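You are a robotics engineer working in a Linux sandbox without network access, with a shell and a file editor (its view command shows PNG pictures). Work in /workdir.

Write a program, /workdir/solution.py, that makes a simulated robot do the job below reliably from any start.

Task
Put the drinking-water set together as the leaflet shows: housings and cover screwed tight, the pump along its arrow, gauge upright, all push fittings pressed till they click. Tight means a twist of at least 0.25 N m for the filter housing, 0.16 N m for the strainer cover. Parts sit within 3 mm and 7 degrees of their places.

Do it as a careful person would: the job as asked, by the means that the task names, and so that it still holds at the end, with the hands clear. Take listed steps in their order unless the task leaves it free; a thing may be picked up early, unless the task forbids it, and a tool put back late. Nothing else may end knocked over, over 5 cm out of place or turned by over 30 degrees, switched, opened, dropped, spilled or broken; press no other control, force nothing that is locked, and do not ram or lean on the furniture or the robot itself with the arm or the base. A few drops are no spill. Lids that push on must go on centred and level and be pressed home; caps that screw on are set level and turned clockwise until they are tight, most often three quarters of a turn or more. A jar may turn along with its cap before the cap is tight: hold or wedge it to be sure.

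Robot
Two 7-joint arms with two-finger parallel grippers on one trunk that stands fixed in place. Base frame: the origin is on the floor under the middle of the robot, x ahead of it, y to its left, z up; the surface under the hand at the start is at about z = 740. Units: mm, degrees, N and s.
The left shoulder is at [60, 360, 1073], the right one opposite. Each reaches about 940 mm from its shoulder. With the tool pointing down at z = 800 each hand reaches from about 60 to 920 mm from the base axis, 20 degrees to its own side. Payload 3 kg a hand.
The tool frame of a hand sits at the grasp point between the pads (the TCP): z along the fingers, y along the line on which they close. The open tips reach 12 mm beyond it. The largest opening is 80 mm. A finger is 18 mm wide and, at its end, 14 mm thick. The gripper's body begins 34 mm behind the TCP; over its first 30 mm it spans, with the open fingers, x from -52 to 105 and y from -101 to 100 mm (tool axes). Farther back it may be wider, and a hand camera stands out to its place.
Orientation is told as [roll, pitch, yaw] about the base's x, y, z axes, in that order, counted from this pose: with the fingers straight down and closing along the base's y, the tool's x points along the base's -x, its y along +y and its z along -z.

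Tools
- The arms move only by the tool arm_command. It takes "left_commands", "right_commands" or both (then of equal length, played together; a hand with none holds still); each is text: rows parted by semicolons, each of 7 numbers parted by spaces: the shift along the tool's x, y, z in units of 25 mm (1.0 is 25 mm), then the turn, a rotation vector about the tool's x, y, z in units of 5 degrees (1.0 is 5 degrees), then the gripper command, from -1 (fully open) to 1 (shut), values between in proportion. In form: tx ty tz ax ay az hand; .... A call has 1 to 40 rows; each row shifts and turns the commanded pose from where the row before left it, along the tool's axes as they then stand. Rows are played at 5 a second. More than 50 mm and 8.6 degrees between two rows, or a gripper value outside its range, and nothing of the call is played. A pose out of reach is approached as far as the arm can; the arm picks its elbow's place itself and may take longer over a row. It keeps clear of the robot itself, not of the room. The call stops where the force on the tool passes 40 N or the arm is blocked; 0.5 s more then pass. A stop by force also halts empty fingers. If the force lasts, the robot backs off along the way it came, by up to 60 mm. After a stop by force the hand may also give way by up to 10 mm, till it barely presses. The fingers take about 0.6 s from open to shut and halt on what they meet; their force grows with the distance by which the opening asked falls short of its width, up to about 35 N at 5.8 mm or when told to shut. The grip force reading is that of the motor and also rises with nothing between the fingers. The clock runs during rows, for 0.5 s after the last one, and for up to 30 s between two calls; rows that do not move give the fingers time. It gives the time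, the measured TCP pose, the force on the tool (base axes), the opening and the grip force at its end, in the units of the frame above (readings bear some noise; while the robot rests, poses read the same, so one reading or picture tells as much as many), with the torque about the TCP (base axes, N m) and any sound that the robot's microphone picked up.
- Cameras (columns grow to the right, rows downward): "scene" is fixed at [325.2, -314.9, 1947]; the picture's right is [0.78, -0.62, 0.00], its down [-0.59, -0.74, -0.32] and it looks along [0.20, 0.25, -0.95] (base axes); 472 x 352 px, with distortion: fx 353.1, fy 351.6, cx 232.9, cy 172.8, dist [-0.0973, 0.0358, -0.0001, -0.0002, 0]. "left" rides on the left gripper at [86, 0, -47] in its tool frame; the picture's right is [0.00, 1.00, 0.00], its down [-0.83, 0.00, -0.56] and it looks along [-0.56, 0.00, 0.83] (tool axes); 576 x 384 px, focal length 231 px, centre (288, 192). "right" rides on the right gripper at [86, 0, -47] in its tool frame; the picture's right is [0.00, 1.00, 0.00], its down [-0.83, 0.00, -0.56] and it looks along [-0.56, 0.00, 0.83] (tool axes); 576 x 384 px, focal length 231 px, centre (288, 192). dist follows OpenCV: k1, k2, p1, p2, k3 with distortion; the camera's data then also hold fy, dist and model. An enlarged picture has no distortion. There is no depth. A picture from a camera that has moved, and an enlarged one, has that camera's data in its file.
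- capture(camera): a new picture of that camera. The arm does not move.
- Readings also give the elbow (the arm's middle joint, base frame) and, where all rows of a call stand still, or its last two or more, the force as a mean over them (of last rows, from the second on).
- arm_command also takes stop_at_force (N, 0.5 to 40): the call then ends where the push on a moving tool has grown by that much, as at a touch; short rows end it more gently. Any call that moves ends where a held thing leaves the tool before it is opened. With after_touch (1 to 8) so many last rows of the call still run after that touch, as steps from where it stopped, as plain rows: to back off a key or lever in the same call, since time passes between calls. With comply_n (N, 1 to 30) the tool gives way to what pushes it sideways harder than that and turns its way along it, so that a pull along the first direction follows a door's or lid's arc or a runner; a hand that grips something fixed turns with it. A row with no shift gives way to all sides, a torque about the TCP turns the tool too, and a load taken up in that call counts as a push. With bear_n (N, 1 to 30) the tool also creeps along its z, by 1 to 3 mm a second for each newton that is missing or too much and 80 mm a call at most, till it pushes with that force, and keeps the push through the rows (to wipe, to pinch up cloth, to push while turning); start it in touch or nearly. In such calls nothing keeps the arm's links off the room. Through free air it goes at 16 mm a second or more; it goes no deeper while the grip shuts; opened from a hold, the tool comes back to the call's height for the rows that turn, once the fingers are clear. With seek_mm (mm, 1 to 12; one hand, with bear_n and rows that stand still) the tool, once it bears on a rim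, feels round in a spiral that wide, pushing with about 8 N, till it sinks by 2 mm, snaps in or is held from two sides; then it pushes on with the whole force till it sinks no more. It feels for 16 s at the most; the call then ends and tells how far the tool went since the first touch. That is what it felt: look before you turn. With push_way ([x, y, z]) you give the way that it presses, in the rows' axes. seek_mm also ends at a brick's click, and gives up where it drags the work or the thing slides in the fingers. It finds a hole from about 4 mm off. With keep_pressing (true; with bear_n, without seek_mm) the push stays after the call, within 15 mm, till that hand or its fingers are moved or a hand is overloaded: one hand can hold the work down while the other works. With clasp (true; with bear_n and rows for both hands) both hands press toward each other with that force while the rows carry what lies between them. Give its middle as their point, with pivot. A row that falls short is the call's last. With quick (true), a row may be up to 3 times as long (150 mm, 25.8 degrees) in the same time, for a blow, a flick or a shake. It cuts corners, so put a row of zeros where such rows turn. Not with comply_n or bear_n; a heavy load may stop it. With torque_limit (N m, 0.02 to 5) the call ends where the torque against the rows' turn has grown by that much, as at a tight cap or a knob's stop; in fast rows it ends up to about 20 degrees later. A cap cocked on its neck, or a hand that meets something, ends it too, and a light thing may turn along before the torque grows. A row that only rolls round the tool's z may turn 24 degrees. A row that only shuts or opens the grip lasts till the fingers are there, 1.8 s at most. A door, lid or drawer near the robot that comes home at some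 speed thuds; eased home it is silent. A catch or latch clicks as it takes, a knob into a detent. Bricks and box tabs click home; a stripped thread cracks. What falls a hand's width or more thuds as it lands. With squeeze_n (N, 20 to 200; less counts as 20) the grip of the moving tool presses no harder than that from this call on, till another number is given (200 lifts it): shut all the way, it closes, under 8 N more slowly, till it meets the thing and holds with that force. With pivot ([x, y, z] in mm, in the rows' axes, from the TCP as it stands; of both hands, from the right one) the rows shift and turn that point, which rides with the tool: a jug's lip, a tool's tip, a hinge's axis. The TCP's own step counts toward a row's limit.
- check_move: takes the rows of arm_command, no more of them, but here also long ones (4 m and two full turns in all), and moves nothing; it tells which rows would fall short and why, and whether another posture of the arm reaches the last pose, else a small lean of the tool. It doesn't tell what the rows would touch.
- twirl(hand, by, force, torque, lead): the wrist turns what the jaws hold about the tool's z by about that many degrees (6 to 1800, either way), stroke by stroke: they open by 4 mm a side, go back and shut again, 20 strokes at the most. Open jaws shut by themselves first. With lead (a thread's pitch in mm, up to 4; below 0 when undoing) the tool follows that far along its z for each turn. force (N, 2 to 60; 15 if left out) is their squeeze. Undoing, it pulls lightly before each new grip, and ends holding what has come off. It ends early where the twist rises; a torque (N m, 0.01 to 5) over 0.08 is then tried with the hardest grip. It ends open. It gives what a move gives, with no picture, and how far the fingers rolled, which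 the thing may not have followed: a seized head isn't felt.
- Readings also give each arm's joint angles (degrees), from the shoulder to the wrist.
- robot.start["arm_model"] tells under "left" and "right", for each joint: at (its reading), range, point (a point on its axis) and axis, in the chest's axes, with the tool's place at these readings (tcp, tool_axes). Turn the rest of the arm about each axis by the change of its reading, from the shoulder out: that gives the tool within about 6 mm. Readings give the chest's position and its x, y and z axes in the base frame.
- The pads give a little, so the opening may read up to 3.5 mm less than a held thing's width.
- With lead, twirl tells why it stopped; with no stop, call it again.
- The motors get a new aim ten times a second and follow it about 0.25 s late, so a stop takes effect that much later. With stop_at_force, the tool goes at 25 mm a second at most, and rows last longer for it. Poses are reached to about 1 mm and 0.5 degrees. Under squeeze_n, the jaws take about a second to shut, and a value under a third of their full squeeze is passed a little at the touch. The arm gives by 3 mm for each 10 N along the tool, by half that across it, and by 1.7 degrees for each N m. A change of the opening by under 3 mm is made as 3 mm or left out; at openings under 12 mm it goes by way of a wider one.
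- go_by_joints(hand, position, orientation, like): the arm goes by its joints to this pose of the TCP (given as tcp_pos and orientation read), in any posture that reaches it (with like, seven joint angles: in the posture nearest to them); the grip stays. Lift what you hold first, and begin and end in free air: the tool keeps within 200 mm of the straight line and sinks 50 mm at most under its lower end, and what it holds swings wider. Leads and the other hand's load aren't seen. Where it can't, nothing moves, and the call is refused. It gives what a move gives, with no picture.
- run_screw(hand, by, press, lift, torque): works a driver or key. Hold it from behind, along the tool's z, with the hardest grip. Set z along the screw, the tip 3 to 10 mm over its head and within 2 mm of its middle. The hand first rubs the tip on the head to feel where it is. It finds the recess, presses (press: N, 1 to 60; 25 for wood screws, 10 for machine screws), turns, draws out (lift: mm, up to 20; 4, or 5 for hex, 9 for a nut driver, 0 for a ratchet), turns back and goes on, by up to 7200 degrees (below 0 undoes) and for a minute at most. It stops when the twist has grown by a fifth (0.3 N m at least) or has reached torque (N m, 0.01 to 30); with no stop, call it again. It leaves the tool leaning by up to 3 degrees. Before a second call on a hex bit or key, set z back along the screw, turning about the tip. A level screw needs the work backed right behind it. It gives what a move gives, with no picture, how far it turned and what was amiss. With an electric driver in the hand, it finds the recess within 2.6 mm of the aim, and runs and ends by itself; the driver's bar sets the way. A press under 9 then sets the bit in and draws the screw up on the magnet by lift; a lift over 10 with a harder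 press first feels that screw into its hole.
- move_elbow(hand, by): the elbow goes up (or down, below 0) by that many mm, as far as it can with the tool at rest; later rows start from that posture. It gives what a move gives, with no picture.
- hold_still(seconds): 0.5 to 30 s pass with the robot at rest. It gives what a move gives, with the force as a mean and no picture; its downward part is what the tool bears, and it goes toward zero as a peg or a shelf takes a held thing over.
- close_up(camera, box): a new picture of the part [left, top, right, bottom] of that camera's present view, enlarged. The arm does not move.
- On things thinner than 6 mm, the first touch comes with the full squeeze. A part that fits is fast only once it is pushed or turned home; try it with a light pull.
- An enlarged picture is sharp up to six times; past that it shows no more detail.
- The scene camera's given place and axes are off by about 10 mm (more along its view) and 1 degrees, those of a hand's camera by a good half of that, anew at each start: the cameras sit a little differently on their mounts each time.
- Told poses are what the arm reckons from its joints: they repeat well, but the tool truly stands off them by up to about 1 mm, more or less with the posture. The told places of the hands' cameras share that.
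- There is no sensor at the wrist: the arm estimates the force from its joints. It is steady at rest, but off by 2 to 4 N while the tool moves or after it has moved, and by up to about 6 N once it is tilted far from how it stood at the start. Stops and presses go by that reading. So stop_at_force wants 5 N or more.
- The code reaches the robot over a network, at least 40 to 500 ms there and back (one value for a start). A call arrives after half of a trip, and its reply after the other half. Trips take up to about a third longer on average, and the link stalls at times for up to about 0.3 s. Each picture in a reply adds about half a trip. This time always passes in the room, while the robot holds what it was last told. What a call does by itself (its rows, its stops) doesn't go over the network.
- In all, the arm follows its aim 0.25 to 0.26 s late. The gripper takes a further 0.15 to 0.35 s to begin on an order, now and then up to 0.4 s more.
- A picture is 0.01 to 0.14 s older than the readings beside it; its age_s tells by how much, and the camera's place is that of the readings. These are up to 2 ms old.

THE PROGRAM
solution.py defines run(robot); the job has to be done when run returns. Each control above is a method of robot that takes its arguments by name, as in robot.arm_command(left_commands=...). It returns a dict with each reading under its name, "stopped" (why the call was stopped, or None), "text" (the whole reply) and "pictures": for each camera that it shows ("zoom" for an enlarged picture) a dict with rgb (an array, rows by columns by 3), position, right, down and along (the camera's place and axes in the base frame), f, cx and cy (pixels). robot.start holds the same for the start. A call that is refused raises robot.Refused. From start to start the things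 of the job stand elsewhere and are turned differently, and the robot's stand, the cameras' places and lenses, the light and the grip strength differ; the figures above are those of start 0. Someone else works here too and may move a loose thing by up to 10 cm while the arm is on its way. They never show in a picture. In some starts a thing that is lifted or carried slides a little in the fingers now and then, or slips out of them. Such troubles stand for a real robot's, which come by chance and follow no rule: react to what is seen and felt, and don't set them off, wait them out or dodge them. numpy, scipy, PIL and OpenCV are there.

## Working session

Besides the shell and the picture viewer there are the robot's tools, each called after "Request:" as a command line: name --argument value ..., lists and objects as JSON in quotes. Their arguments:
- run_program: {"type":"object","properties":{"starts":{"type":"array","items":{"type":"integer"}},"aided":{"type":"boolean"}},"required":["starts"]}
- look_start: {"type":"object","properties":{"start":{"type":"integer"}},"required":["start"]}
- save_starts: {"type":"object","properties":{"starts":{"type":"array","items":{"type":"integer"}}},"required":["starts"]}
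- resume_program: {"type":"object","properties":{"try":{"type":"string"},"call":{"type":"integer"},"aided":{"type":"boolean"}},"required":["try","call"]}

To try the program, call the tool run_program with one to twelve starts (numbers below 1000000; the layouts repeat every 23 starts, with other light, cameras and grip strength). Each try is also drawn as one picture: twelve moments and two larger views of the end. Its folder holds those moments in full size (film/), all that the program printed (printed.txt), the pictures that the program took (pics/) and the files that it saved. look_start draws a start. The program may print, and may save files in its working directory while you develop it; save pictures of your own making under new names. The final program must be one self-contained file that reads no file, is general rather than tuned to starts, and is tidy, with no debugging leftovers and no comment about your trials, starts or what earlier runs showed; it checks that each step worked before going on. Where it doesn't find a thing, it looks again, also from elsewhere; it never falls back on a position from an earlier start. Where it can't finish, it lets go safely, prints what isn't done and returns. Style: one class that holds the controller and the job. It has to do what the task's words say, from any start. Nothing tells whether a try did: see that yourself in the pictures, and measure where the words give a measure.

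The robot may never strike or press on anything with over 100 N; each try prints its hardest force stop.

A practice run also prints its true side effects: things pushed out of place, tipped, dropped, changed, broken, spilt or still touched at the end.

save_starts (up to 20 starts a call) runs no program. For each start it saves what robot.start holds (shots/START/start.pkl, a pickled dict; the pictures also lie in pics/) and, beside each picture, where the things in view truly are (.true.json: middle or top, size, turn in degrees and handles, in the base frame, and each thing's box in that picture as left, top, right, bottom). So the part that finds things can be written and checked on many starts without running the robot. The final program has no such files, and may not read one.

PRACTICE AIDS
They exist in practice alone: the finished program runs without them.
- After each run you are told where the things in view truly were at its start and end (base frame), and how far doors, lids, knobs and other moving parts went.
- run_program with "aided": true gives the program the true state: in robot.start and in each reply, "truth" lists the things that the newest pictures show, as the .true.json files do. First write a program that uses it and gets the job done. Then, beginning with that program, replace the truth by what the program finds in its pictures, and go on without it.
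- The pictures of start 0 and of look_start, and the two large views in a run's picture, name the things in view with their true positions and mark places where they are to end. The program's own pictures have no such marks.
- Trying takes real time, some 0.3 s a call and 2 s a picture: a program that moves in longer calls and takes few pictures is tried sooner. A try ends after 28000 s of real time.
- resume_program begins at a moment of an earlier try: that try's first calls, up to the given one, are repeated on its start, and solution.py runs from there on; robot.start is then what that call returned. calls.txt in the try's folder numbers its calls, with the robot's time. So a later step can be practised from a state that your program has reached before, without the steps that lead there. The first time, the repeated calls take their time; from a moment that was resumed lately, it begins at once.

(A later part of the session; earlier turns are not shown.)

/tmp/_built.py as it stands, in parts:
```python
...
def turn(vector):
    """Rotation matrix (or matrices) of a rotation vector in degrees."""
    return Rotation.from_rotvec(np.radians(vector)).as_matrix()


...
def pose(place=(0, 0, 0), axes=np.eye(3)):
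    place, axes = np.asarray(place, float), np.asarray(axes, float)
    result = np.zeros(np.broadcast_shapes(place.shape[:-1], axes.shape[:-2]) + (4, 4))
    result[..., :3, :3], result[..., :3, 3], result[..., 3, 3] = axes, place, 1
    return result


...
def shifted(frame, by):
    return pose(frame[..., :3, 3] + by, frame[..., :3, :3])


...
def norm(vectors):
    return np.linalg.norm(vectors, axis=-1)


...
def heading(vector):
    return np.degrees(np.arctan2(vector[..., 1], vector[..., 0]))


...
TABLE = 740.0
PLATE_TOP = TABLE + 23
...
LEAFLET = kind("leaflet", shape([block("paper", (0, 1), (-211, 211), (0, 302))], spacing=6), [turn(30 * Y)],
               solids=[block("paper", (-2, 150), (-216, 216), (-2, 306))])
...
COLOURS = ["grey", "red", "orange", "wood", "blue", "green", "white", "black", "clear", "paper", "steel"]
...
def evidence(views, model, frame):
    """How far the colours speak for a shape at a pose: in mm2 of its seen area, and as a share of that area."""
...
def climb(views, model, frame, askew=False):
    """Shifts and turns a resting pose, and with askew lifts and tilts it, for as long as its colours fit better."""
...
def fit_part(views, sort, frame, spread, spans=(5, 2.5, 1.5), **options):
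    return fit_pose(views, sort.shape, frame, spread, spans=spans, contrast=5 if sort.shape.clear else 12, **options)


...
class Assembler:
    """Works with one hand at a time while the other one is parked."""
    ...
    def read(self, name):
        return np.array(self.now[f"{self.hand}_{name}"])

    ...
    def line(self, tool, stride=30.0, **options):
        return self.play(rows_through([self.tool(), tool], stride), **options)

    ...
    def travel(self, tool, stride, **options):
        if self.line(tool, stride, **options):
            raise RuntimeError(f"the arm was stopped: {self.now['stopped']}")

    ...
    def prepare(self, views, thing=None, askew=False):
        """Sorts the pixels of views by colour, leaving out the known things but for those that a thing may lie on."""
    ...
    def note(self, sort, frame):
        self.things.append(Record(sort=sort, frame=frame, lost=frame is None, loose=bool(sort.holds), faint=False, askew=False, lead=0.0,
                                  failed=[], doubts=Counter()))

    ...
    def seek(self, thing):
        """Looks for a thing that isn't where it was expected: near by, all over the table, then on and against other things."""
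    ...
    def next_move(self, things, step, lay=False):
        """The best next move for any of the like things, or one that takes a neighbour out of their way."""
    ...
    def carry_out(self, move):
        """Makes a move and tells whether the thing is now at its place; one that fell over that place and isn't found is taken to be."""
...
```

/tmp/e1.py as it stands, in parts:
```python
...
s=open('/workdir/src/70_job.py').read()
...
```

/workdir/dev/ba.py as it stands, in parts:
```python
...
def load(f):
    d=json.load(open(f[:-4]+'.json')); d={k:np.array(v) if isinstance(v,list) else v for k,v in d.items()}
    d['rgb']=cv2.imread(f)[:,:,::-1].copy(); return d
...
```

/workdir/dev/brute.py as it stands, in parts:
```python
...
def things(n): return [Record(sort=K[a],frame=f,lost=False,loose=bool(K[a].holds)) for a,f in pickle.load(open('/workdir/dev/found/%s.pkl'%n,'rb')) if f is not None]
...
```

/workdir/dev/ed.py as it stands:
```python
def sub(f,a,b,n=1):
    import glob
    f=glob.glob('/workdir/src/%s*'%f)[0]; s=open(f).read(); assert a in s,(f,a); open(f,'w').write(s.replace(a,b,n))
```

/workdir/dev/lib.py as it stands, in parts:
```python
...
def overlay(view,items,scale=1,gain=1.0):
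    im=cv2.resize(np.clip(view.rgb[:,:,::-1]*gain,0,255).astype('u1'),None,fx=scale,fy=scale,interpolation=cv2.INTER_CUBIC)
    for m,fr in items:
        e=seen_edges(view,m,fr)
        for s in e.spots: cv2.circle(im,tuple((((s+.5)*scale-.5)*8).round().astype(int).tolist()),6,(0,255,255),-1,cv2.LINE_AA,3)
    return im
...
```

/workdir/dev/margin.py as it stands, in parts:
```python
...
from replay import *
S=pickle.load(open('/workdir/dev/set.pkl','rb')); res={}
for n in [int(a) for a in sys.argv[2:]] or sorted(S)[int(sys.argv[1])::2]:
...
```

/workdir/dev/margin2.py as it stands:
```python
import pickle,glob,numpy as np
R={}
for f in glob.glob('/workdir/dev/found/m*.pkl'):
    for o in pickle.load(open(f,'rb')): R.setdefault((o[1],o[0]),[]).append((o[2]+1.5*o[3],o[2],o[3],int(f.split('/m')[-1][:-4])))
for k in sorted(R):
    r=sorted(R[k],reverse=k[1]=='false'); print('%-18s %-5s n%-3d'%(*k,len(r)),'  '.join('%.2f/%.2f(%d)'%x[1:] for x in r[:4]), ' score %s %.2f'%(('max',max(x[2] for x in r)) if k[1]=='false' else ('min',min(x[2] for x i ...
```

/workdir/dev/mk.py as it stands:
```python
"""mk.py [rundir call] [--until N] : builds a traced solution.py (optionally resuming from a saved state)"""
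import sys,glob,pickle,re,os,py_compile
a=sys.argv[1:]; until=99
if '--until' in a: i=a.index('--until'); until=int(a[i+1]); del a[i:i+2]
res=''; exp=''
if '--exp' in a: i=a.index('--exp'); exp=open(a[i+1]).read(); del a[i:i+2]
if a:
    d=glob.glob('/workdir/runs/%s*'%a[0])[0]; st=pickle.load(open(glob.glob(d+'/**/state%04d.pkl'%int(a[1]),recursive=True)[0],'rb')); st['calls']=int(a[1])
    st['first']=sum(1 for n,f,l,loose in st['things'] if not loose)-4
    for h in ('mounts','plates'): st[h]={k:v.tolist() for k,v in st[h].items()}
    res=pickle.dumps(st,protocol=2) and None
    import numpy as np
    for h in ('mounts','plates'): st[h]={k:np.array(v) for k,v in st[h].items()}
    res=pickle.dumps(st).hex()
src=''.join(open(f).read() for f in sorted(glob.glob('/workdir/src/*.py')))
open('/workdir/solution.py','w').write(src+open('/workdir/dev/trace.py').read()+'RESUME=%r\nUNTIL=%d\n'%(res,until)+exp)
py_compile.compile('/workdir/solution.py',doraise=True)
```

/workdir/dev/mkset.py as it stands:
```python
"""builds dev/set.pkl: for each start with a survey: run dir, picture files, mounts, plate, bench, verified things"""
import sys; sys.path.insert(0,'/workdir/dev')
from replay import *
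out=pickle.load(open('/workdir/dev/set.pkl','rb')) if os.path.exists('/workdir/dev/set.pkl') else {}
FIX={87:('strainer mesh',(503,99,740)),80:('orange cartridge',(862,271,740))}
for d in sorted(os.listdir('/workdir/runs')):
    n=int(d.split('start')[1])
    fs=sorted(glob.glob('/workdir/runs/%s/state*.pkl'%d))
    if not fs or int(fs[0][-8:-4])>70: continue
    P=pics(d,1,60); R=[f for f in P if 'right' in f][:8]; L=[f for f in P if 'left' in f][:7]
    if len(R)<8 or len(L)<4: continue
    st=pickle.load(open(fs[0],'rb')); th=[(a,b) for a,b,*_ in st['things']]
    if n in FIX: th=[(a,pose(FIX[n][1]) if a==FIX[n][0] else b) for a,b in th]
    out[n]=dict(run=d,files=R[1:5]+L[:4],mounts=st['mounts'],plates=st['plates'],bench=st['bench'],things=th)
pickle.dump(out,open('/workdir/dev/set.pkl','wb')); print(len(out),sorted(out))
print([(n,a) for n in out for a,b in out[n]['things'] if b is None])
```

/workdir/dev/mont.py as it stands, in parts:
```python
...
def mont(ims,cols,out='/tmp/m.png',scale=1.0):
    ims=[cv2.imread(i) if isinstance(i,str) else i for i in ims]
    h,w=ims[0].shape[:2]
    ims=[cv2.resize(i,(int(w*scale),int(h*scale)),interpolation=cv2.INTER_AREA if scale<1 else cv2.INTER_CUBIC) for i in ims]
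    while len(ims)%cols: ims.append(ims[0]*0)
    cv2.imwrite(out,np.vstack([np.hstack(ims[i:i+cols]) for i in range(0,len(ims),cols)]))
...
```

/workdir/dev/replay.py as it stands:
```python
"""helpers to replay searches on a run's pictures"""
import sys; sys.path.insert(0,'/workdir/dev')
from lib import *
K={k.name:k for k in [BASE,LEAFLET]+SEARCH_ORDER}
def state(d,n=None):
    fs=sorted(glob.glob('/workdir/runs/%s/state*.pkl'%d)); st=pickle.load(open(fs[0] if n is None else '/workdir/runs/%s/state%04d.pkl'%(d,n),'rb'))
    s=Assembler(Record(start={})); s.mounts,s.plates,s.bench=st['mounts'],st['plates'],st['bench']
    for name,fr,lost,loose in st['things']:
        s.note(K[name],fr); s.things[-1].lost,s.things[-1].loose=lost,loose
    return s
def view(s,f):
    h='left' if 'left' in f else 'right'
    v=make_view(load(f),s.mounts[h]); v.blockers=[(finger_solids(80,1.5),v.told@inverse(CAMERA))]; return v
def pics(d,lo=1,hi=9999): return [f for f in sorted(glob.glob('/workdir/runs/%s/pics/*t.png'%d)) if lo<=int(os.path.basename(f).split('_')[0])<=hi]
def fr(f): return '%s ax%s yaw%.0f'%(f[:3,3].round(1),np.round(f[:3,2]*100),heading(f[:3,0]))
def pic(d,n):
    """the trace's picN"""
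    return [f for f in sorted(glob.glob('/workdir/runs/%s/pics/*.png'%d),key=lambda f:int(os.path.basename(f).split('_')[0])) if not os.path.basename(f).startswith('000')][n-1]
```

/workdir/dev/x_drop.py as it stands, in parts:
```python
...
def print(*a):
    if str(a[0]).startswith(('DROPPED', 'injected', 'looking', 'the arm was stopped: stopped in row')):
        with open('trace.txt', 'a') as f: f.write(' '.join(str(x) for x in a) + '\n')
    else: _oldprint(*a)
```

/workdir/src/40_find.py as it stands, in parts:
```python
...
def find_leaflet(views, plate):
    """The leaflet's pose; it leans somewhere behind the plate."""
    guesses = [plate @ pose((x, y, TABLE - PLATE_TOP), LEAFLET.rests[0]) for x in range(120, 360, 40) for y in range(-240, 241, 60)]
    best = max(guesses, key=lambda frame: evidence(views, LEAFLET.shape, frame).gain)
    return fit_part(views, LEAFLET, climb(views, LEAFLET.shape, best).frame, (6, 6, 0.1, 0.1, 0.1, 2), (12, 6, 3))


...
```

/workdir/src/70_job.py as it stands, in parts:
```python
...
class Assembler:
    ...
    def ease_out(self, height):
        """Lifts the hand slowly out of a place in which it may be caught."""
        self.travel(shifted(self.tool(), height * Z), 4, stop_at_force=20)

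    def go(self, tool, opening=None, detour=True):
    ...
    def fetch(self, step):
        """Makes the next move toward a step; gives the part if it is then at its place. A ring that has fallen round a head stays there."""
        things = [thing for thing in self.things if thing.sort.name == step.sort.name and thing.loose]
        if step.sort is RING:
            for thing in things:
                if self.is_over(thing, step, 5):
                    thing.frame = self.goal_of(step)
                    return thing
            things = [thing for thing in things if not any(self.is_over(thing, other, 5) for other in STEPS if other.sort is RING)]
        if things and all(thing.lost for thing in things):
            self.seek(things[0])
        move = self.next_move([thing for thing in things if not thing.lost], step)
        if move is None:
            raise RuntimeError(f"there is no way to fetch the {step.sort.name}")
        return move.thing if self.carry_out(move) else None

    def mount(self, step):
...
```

```bash
cd /workdir && cat > /tmp/a.py <<'EOF'
import sys; sys.path.insert(0,'/workdir/dev')
from replay import *
S=pickle.load(open('/workdir/dev/set.pkl','rb'))
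for n,e in sorted(S.items()): print(n,n%23,(e['things'][1][1][:3,3]-e['things'][0][1][:3,3]).round(),round(heading(e['things'][1][1][:3,0])),end=' | ')
e=S[80]; s=Assembler(Record(start={})); s.mounts,s.plates,s.bench=e['mounts'],e['plates'],e['bench']
for a,b in e['things'][:2]: s.note(K[a],b)
V=s.prepare([view(s,f) for f in e['files']]); ims=[]
for v in [V[3],V[6],V[7]]:
    ims+=[overlay(v,[(LEAFLET.shape,e['things'][1][1])])]+[cv2.cvtColor(np.uint8((v.colours[COLOURS.index(c)]+1)*100*v.free+40*v.free),cv2.COLOR_GRAY2BGR) for c in ('orange','paper')]
mont(ims,3,scale=0.8)
EOF
python3 /tmp/a.py
```

```text
0 0 [215.  38. -24.] 3 | 1 1 [226. -34. -24.] -9 | 2 2 [237.  65. -24.] 0 | 5 5 [219.  13. -23.] -3 | 7 7 [213. 125. -23.] -7 | 9 9 [226. -25. -24.] -7 | 12 12 [237. -42. -24.] -1 | 41 18 [238.  39. -23.] 1 | 43 20 [248.  41. -24.] -6 | 44 21 [197.  18. -23.] 0 | 45 22 [236. -36. -23.] -3 | 47 1 [224. -38. -23.] -8 | 48 2 [238.  66. -24.] 0 | 49 3 [207. -37. -24.] 2 | 50 4 [234.   7. -23.] 5 | 51 5 [219.   8. -23.] -3 | 53 7 [212. 124. -22.] -7 | 62 16 [210.  50. -24.] -12 | 64 18 [238.  38. -24.] 1 | 67 21 [197.  18. -23.] 0 | 68 22 [236. -36. -23.] -3 | 80 11 [426.  -9. -24.] 2 | 82 13 [219. -30. -23.] 1 | 85 16 [209.  50. -24.] -11 | 87 18 [238.  39. -24.] 1 | 90 21 [197.  23. -23.] 0 | 91 22 [237. -36. -23.] -3 | 
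```

View /tmp/m.png

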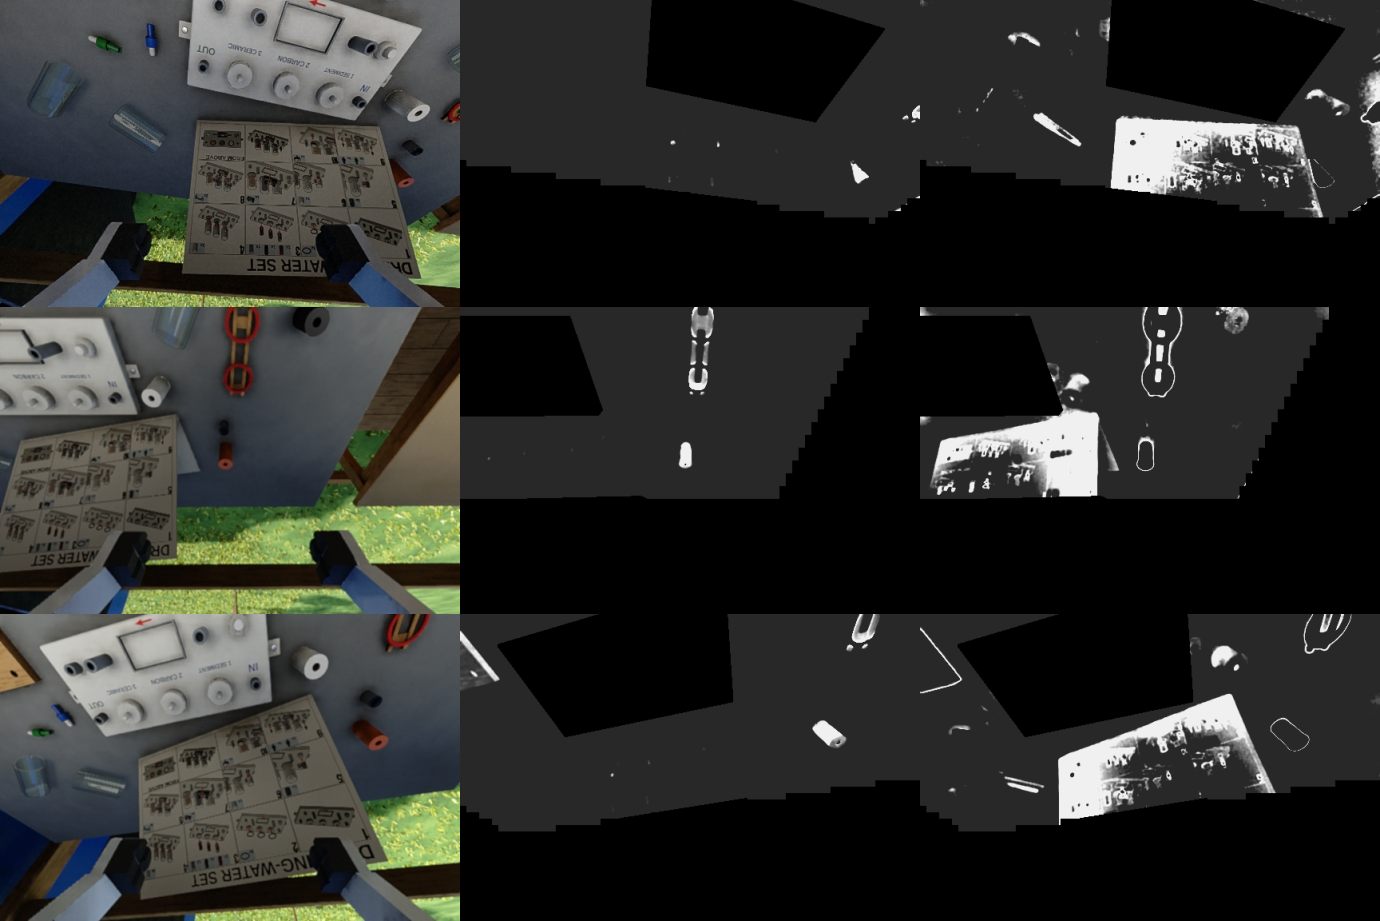

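```bash
cd /workdir && cat src/30_fit.py | sed -n 60,138p; cat > /tmp/a.py <<'EOF'
import sys; sys.path.insert(0,'/workdir/dev')
from replay import *
S=pickle.load(open('/workdir/dev/set.pkl','rb'))
for n in sorted(S)[int(sys.argv[1])::2]:
    e=S[n]; s=Assembler(Record(start={})); s.mounts,s.plates,s.bench=e['mounts'],e['plates'],e['bench']
    for a,b in e['things'][:1]: s.note(K[a],b)
    V=s.prepare([view(s,f) for f in e['files']]); plate=e['things'][0][1]; t=time.time()
    plate=pose(np.append(plate[:2, 3], PLATE_TOP), turn(heading(plate[:3, 0]) * Z))
    G=[plate @ pose((x, y, TABLE - PLATE_TOP), LEAFLET.rests[0]) for x in range(140, 341, 50) for y in range(-240, 241, 60)]
    F=sorted([fit_part(V,LEAFLET,g,(20,25,0.1,0.1,0.1,8),(50,20,8,3),guesses=600) for g in G],key=lambda f:-f.score)
    d=[norm(f.frame[:3,3]-F[0].frame[:3,3]) for f in F]
    print(n,'%.0fs'%(time.time()-t),(F[0].frame-plate)[:2,3].round(),'old off %.0f'%norm((F[0].frame-e['things'][1][1])[:3,3]),'best %.2f'%F[0].score,'n',sum(x<15 for x in d),'next %.2f at %.0f'%next((f.score,x) for f,x in zip(F,d) if x>25),flush=True)
EOF
export OMP_NUM_THREADS=1 OPENBLAS_NUM_THREADS=1; (python3 /tmp/a.py 0 > /tmp/m0.txt 2>&1 & python3 /tmp/a.py 1 > /tmp/m1.txt 2>&1; wait); cat /tmp/m0.txt /tmp/m1.txt
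```

```text
    offsets = np.arange(-span * edges.scale - 3 * stride - 2, span * edges.scale + 3 * stride + 2, stride)
    line = edges.spots[:, None] + offsets[:, None] * edges.normals[:, None]
    profile = 0
    for side in (-2, -1, 0, 1, 2):
        grid = (line + side * max(0.7, stride) * edges.normals[:, None, ::-1] * (1, -1)).astype(np.float32)
        profile = profile + cv2.remap(view.tones, grid, None, cv2.INTER_LINEAR, borderMode=cv2.BORDER_REPLICATE) / 5
    gap = max(1, int(round(1 / stride)))
    slope = norm(profile[:, 2 * gap:] - profile[:, :-2 * gap])
    before, here, after = slope[:, :-2], slope[:, 1:-1], slope[:, 2:]
    peaks = np.where((here > before) & (here >= after), here, 0)
    fine = 0.5 * (before - after) / np.minimum(before - 2 * here + after, -1e-6)
    places = (offsets[gap + 1:-gap - 1] + stride * np.clip(fine, -1, 1)) / edges.scale
    best = np.argsort(-peaks, 1)[:, :5]
    strength = np.take_along_axis(peaks, best, 1) / np.clip(profile[..., :1].mean(1) / 100, 0.45, 1)
    return np.take_along_axis(places, best, 1), strength ** 2 / (strength ** 2 + contrast ** 2)


def agreement(places, weights, offsets, width):
    return weights * np.exp(-0.5 * ((places - offsets[..., None]) / width) ** 2)


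def fit_edges(views, model, arrange, spread, spans=(6, 3, 1.5), contrast=12.0, guesses=300, start=None):
    """Finds the parameters at which a shape's edges lie on colour steps in all views.

    arrange(parameters, view) gives the shape's pose and the camera's; the parameters are expected
    within their spread of zero. Returns them, their uncertainty and the share of edges that agree.
    """
    spread = np.asarray(spread, float)
    values, random = np.zeros(len(spread)) if start is None else start, np.random.default_rng(0)
    result = Record(values=values, doubt=np.diag(spread ** 2), score=0.0, count=0)
    for stage, span in enumerate(spans):
        rates, places, weights, floor = [], [], [], []
        for view in views:
            frame, camera = arrange(values, view)
            edges = seen_edges(Record(**{**vars(view), "camera": camera}), model, frame)
            if len(edges.points) < 4:
                continue
            columns = []
            for step in np.diag(spread):
                frame, camera = arrange(values + 1e-3 * step, view)
                moved = pixels(view, carry(frame, edges.points), camera) - edges.spots
                columns.append((moved * edges.normals).sum(1) / edges.scale * 1e3)
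            found = find_steps(view, edges, span, contrast)
            rates.append(np.array(columns).T)
            places.append(found[0])
            weights.append(found[1])
            floor.append(np.full(len(edges.points), 0.5 / edges.scale))
        if not rates:
            return result
        rates, places, weights, floor = (np.concatenate(x) for x in (rates, places, weights, floor))
        so_far, change = values / spread, np.zeros(len(spread))
        if stage == 0 and guesses:
            trials = random.normal(size=(guesses, len(spread))) * random.uniform(0, 1.3, (guesses, 1))
            some = slice(None, None, max(1, len(rates) // 400))
            marks = agreement(places[some], weights[some], trials @ rates[some].T, span / 5).max(2).mean(1)
            change = trials[np.argmax(marks - 0.004 * (trials ** 2).sum(1))]
        for width in np.geomspace(span / 4, span / 8, 8):
            width = np.hypot(width, floor)
            likely = agreement(places, weights, rates @ change, width[:, None])
            share = likely / (likely.sum(1, keepdims=True) + 0.25)
            trust = 0.15 / width ** 2
            matrix = rates.T @ (rates * (trust * share.sum(1))[:, None]) + np.eye(len(spread))
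            change = np.linalg.solve(matrix, rates.T @ (trust * (share * places).sum(1)) - so_far)
        values = values + change * spread
        score = agreement(places, weights, rates @ change, np.hypot(0.3, floor)[:, None]).max(1).mean()
        result = Record(values=values, doubt=np.linalg.inv(matrix) * np.outer(spread, spread), score=score, count=len(rates))
    return result


def fit_pose(views, model, frame, spread, axes=None, pivot=None, **options):
    """Fits a shape's pose near a guess; spread is for shifts and turns along the axes, about the pivot."""
    spread = np.maximum(np.asarray(spread, float), 1e-3)
    about = pose(carry(frame, model.middle) if pivot is None else pivot, np.eye(3) if axes is None else axes)
    local = inverse(about) @ frame
    result = fit_edges(views, model, lambda values, view: (about @ nudge(values) @ local, view.camera), spread, **options)
    result.frame = about @ nudge(result.values) @ local
    return result


0 7s [215.  38.] old off 0 best 0.42 n 4 next 0.28 at 53
2 7s [237.  65.] old off 0 best 0.47 n 2 next 0.38 at 42
7 7s [213. 125.] old off 0 best 0.42 n 2 next 0.34 at 107
12 7s [237. -42.] old off 0 best 0.46 n 4 next 0.35 at 110
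43 7s [247.  41.] old off 1 best 0.31 n 3 next 0.25 at 72
45 7s [236. -36.] old off 0 best 0.50 n 5 next 0.38 at 75
48 7s [238.  66.] old off 0 best 0.41 n 2 next 0.35 at 45
50 7s [234.   7.] old off 0 best 0.42 n 3 next 0.33 at 110
53 7s [212. 124.] old off 0 best 0.36 n 3 next 0.29 at 63
64 8s [238.  38.] old off 0 best 0.43 n 5 next 0.33 at 71
68 7s [236. -36.] old off 0 best 0.47 n 5 next 0.36 at 110
82 7s [219. -30.] old off 0 best 0.44 n 4 next 0.37 at 110
87 7s [238.  39.] old off 0 best 0.51 n 5 next 0.40 at 111
91 7s [237. -36.] old off 0 best 0.50 n 4 next 0.41 at 109
1 7s [226. -34.] old off 0 best 0.42 n 4 next 0.29 at 114
5 7s [219.   9.] old off 5 best 0.45 n 2 next 0.35 at 106
9 7s [226. -25.] old off 0 best 0.43 n 4 next 0.31 at 114
41 7s [238.  39.] old off 0 best 0.47 n 5 next 0.37 at 110
44 7s [197.  19.] old off 0 best 0.42 n 3 next 0.31 at 90
47 7s [228. -31.] old off 8 best 0.45 n 4 next 0.32 at 118
49 7s [207. -37.] old off 0 best 0.46 n 4 next 0.33 at 113
51 7s [219.  13.] old off 5 best 0.43 n 2 next 0.36 at 110
62 7s [210.  50.] old off 0 best 0.44 n 3 next 0.32 at 110
67 7s [197.  18.] old off 0 best 0.44 n 3 next 0.33 at 105
80 7s [134.  52.] old off 298 best 0.36 n 2 next 0.31 at 108
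85 7s [209.  50.] old off 0 best 0.42 n 3 next 0.28 at 67
90 7s [197.  23.] old off 0 best 0.44 n 3 next 0.35 at 33
```

```bash
cd /workdir && cat > /tmp/a.py <<'EOF'
import sys; sys.path.insert(0,'/workdir/dev')
from replay import *
S=pickle.load(open('/workdir/dev/set.pkl','rb'))
for n in sorted(S)[int(sys.argv[1])::2]:
    e=S[n]; s=Assembler(Record(start={})); s.mounts,s.plates,s.bench=e['mounts'],e['plates'],e['bench']
    for a,b in e['things'][:1]: s.note(K[a],b)
    V=s.prepare([view(s,f) for f in e['files']]); plate=e['things'][0][1]; t=time.time()
    plate=pose(np.append(plate[:2, 3], PLATE_TOP), turn(heading(plate[:3, 0]) * Z))
    G=[plate @ pose((x, y, TABLE - PLATE_TOP), LEAFLET.rests[0]) for x in range(120, 321, 40) for y in range(-240, 241, 40)]
    F=[fit_part(V,LEAFLET,g,(20,25,0.1,0.1,0.1,8),(50,20,8,3),guesses=600) for g in G]
    for f in F: f.share=evidence(V,LEAFLET.shape,f.frame).share; f.m=f.score+0.2*f.share
    F.sort(key=lambda f:-f.m)
    d=[norm(f.frame[:3,3]-F[0].frame[:3,3]) for f in F]
    print(n,'%.0fs'%(time.time()-t),(F[0].frame-plate)[:2,3].round(),'old off %.0f'%norm((F[0].frame-e['things'][1][1])[:3,3]),'best %.2f share %.2f'%(F[0].m,F[0].share),'n',sum(x<15 for x in d),'next by %.2f at %.0f'%next((F[0].m-f.m,x) for f,x in zip(F,d) if x>25),flush=True)
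EOF
export OMP_NUM_THREADS=1 OPENBLAS_NUM_THREADS=1; (python3 /tmp/a.py 0 > /tmp/m0.txt 2>&1 & python3 /tmp/a.py 1 > /tmp/m1.txt 2>&1; wait); cat /tmp/m0.txt /tmp/m1.txt
```

```text
0 12s [215.  38.] old off 0 best 0.49 share 0.32 n 8 next by 0.17 at 53
2 13s [237.  65.] old off 0 best 0.63 share 0.81 n 6 next by 0.10 at 38
7 13s [213. 125.] old off 0 best 0.54 share 0.61 n 8 next by 0.11 at 44
12 13s [237. -42.] old off 0 best 0.60 share 0.73 n 7 next by 0.13 at 35
43 12s [250.  49.] old off 9 best 0.48 share 0.74 n 7 next by 0.09 at 58
45 12s [236. -36.] old off 0 best 0.64 share 0.72 n 8 next by 0.17 at 58
48 13s [238.  66.] old off 0 best 0.57 share 0.80 n 6 next by 0.09 at 36
50 12s [234.   7.] old off 0 best 0.57 share 0.74 n 9 next by 0.14 at 70
53 12s [212. 125.] old off 0 best 0.47 share 0.53 n 8 next by 0.11 at 64
64 12s [238.  38.] old off 0 best 0.55 share 0.62 n 7 next by 0.14 at 71
68 12s [236. -36.] old off 0 best 0.62 share 0.75 n 8 next by 0.16 at 75
82 13s [219. -33.] old off 3 best 0.59 share 0.73 n 8 next by 0.11 at 38
87 13s [238.  39.] old off 0 best 0.64 share 0.64 n 7 next by 0.12 at 32
91 13s [237. -36.] old off 0 best 0.66 share 0.80 n 8 next by 0.17 at 62
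1 12s [226. -34.] old off 0 best 0.57 share 0.72 n 9 next by 0.19 at 104
5 13s [219.   9.] old off 5 best 0.46 share 0.04 n 5 next by 0.13 at 42
9 12s [226. -25.] old off 0 best 0.50 share 0.34 n 6 next by 0.16 at 64
41 13s [238.  39.] old off 0 best 0.64 share 0.82 n 7 next by 0.16 at 53
44 12s [197.  19.] old off 0 best 0.44 share 0.12 n 6 next by 0.14 at 46
47 12s [228. -31.] old off 8 best 0.60 share 0.79 n 7 next by 0.17 at 106
49 12s [207. -37.] old off 0 best 0.53 share 0.33 n 7 next by 0.16 at 46
51 12s [219.  13.] old off 5 best 0.55 share 0.55 n 6 next by 0.13 at 45
62 12s [210.  50.] old off 0 best 0.53 share 0.48 n 8 next by 0.15 at 114
67 12s [197.  18.] old off 0 best 0.55 share 0.56 n 6 next by 0.14 at 45
80 12s [134.  52.] old off 298 best 0.36 share -0.00 n 4 next by 0.08 at 108
85 12s [209.  50.] old off 0 best 0.55 share 0.63 n 6 next by 0.15 at 51
90 13s [197.  22.] old off 0 best 0.48 share 0.19 n 6 next by 0.12 at 42
```

```bash
cd /workdir && python3 - <<'EOF'
import sys; sys.path.insert(0,'dev')
from ed import sub
sub('40',"""for x in range(120, 360, 40) for y in range(-240, 241, 60)]
    best = max(guesses, key=lambda frame: evidence(views, LEAFLET.shape, frame).gain)
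    return fit_part(views, LEAFLET, climb(views, LEAFLET.shape, best).frame, (6, 6, 0.1, 0.1, 0.1, 2), (12, 6, 3))
""","""for x in range(100, 360, 40) for y in range(-240, 241, 40)]
    fits = (fit_part(views, LEAFLET, guess, (20, 25, 0.1, 0.1, 0.1, 8), (50, 20, 8, 3), guesses=600) for guess in guesses)
    return max(fits, key=lambda fit: fit.score + 0.2 * evidence(views, LEAFLET.shape, fit.frame).share)
""")
sub('70','''        """Lifts the hand slowly out of a place in which it may be caught."""
        self.travel(shifted(self.tool(), height * Z), 4, stop_at_force=20)
''','''        """Lifts the hand slowly out of a place in which it may be caught; a stop that comes of a push dying away doesn't count."""
        tool = shifted(self.tool(), height * Z)
        if self.line(tool, 4, stop_at_force=20):
            if norm(self.read("force")) > 12:
                raise RuntimeError("the hand is caught")
            self.travel(tool, 4, stop_at_force=20)
''')
sub('70',"""        if things and all(thing.lost for thing in things):
            self.seek(things[0])
        move = self.next_move([thing for thing in things if not thing.lost], step)
        if move is None:
            raise RuntimeError(f"there is no way to fetch the {step.sort.name}")
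        return move.thing if self.carry_out(move) else None
""","""        for sought in [None] + things:
            if sought:
                self.seek(sought)
            move = self.next_move([thing for thing in things if not thing.lost], step)
            if move:
                return move.thing if self.carry_out(move) else None
        raise RuntimeError(f"there is no way to fetch the {step.sort.name}")
""")
EOF
sed -i "s/FIX={87:('strainer mesh',(503,99,740)),80:('orange cartridge',(862,271,740))}/FIX={87:('strainer mesh',(503,99,740))}/" dev/mkset.py
sed -n 45,100p runs/075_start90/trace.txt | cut -c1-200; python3 dev/mk.py
```

```text
> bring t=49 c=32 strainer cover left 25l>25l mode 16 cost 12.2 last False from [762.3 -38.7 760.2] ax[99. 16.  1.] yaw9 to [474.  264.2 760. ] ax[-50. -87.   0.] yaw-118
    fit pic16  score 0.47 n341 [ 1.3  2.4 -0.9 -0.   0.2  2.1]
    fit pic16  score 0.45 n334 [ 2.3  2.4 -0.6  0.  -0.1  2.3]
    fit pic16  score 0.43 n349 [ 1.   2.4 -0.8  0.  -0.   2.3]
    fit pic16  score 0.45 n324 [-0.6  2.  -0.9 -0.   0.2  2.2]
    fit pic16  score 0.42 n339 [-1.1  2.  -0.7 -0.   0.1  2.2]
    fit pic16  score 0.47 n315 [ 1.   2.2 -0.7 -0.   0.   2.1]
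    fit pic16  score 0.46 n334 [ 1.7  0.3 -0.3  0.  -0.   0.1]
    fit pic16  score 0.46 n325 [-1.1 -0.3 -0.5 -0.1  0.3  0.2]
  < take False [814.4 -27.1 760.3] ax[-98. -20.  -1.] yaw12 w 50.0
< bring False
> bring t=85 c=35 strainer cover left 25l>25l mode 13 cost 11.8 last False from [814.4 -27.1 760.3] ax[-98. -20.  -1.] yaw12 to [432. 240. 760.] ax[100.   0.   0.] yaw0
    fit pic17  score 0.49 n315 [ 0.  -0.  -0.4 -0.   0.  -0. ]
    fit pic17  score 0.46 n326 [-0.7 -0.2 -0.7 -0.   0.1  0.2]
    fit pic17  score 0.49 n315 [ 3.9  0.8 -0.3 -0.   0.1 -0. ]
    fit pic17  score 0.47 n335 [ 1.3  0.2 -0.1  0.  -0.2  0.1]
    fit pic17  score 0.47 n334 [ 5.   0.9 -0.   0.  -0.2  0.1]
    fit pic17  score 0.47 n337 [-0.8 -0.2 -0.6  0.  -0.1 -0.1]
    fit pic17  score 0.46 n327 [ 0.4 -0.  -0.3 -0.   0.1  0.3]
    fit pic17  score 0.46 n335 [ 1.6  0.3  0.1  0.  -0.2  0. ]
    . arm_command {'squeeze_n': 200} c=40 t=98.1 tcp [778.9 -34.7 765.7] F [-0.7 -2.1 -0.1] w 38.3 heard None rolled None STOP None
  < take True [814.4 -27.2 760.2] ax[-98. -20.  -0.] yaw10 w 38.3
  fit pic18  score 0.59 n272 [-0.5  0.2  0.1 -0.1 -0.1 -0.1]
  fit pic18  score 0.57 n272 [ 2.1  0.1 -0.9  0.  -0.1  0. ]
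  fit pic18  score 0.54 n272 [-1.7  0.4  0.8  0.1 -0.5  0.2]
  fit pic18  score 0.66 n272 [-3.9  0.1  1.4 -0.1 -0.  -0.1]
  fit pic18  score 0.40 n270 [-1.2  0.1  1.  -0.  -0.8 -0. ]
  fit pic18  score 0.66 n272 [-0.5  0.1 -0.1 -0.1 -0.1 -0.1]
  fit pic18  score 0.57 n272 [ 2.5  0.  -0.9  0.  -0.1  0.1]
  fit pic18  score 0.65 n272 [-3.4 -0.1  1.3  0.   0.1 -0. ]
  fit pic18  score 0.58 n272 [-0.9  0.2  0.3 -0.1 -0.1 -0.1]
  > replan_held t=108 c=45 grip off [  0.7  -0.1 -20.6] [ -75.9   -0.  -163.1]
  < replan_held False
  fit pic19  score 0.65 n272 [-0.3  0.1  0.1 -0.1  0.1 -0.1]
  fit pic19  score 0.65 n272 [-3.7  0.1  1.6 -0.   0.2 -0.1]
  fit pic19  score 0.65 n272 [ 3.   0.1 -1.4 -0.1  0.1 -0.1]
  fit pic19  score 0.63 n272 [ 3.1  0.2 -1.3 -0.1  0.2 -0.1]
  fit pic19  score 0.42 n262 [-0.4  0.8 -0.1  0.  -0.3  0.2]
  fit pic19  score 0.64 n272 [-0.1  0.2  0.1 -0.1  0.2 -0.1]
  fit pic19  score 0.65 n272 [-3.6 -0.   1.5 -0.   0.  -0. ]
  fit pic19  score 0.63 n272 [ 3.4  0.  -1.4 -0.   0.1  0. ]
  fit pic19  score 0.49 n276 [-0.  -0.  -1.3  0.3 -4.5  0.3]
    . arm_command {'stop_at_force': 7} c=53 t=125.3 tcp [ 424.1 -299.8  765.6] F [-0.8 -1.7  1.6] w 38.3 heard None rolled None STOP the force on the tool changed by as much as was 
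  < lower True off [ 0.8 -0.9  0.3] F [-0.8 -1.7  1.6]
< bring False
> mount t=130 c=57 0 seal ring
  > bring t=130 c=57 seal ring left 15h>15h mode 3 cost 3.6 last True from [656.2 316.7 747.5] ax[  0.   0. 100.] yaw14 to [ 712.4 -137.7  779.1] ax[  0.  -0. 100.] yaw-30
      fit pic20  score 0.85 n200 [ 0.1 -0.2 -0.   0.  -0.1  0. ]
      . arm_command {'squeeze_n': 200} c=69 t=155.4 tcp [656.3 316.6 756.4] F [-1.3  1.   1. ] w 36.2 heard None rolled None STOP None
    < take True [656.3 316.5 747.4] ax[ -0.   0. 100.] yaw14 w 36.2
    fit pic21  score 0.61 n180 [ 0.2 -0.   0.1 -0.1 -0.6 -0.1]
    fit pic21  score 0.61 n180 [-0.  -0.   0.3 -0.2 -0.8  0. ]
    fit pic21 plate score 0.57 n346 [-0.3 -0.2  0.7  0.   0.  -0. ]
      < lower True off [-0.1 -0.3 -2.5] F [-0.3 -1.   0.9]
    < slip_on off [-0.2 -0.3 -3.2] w 56.5
  < bring True
```

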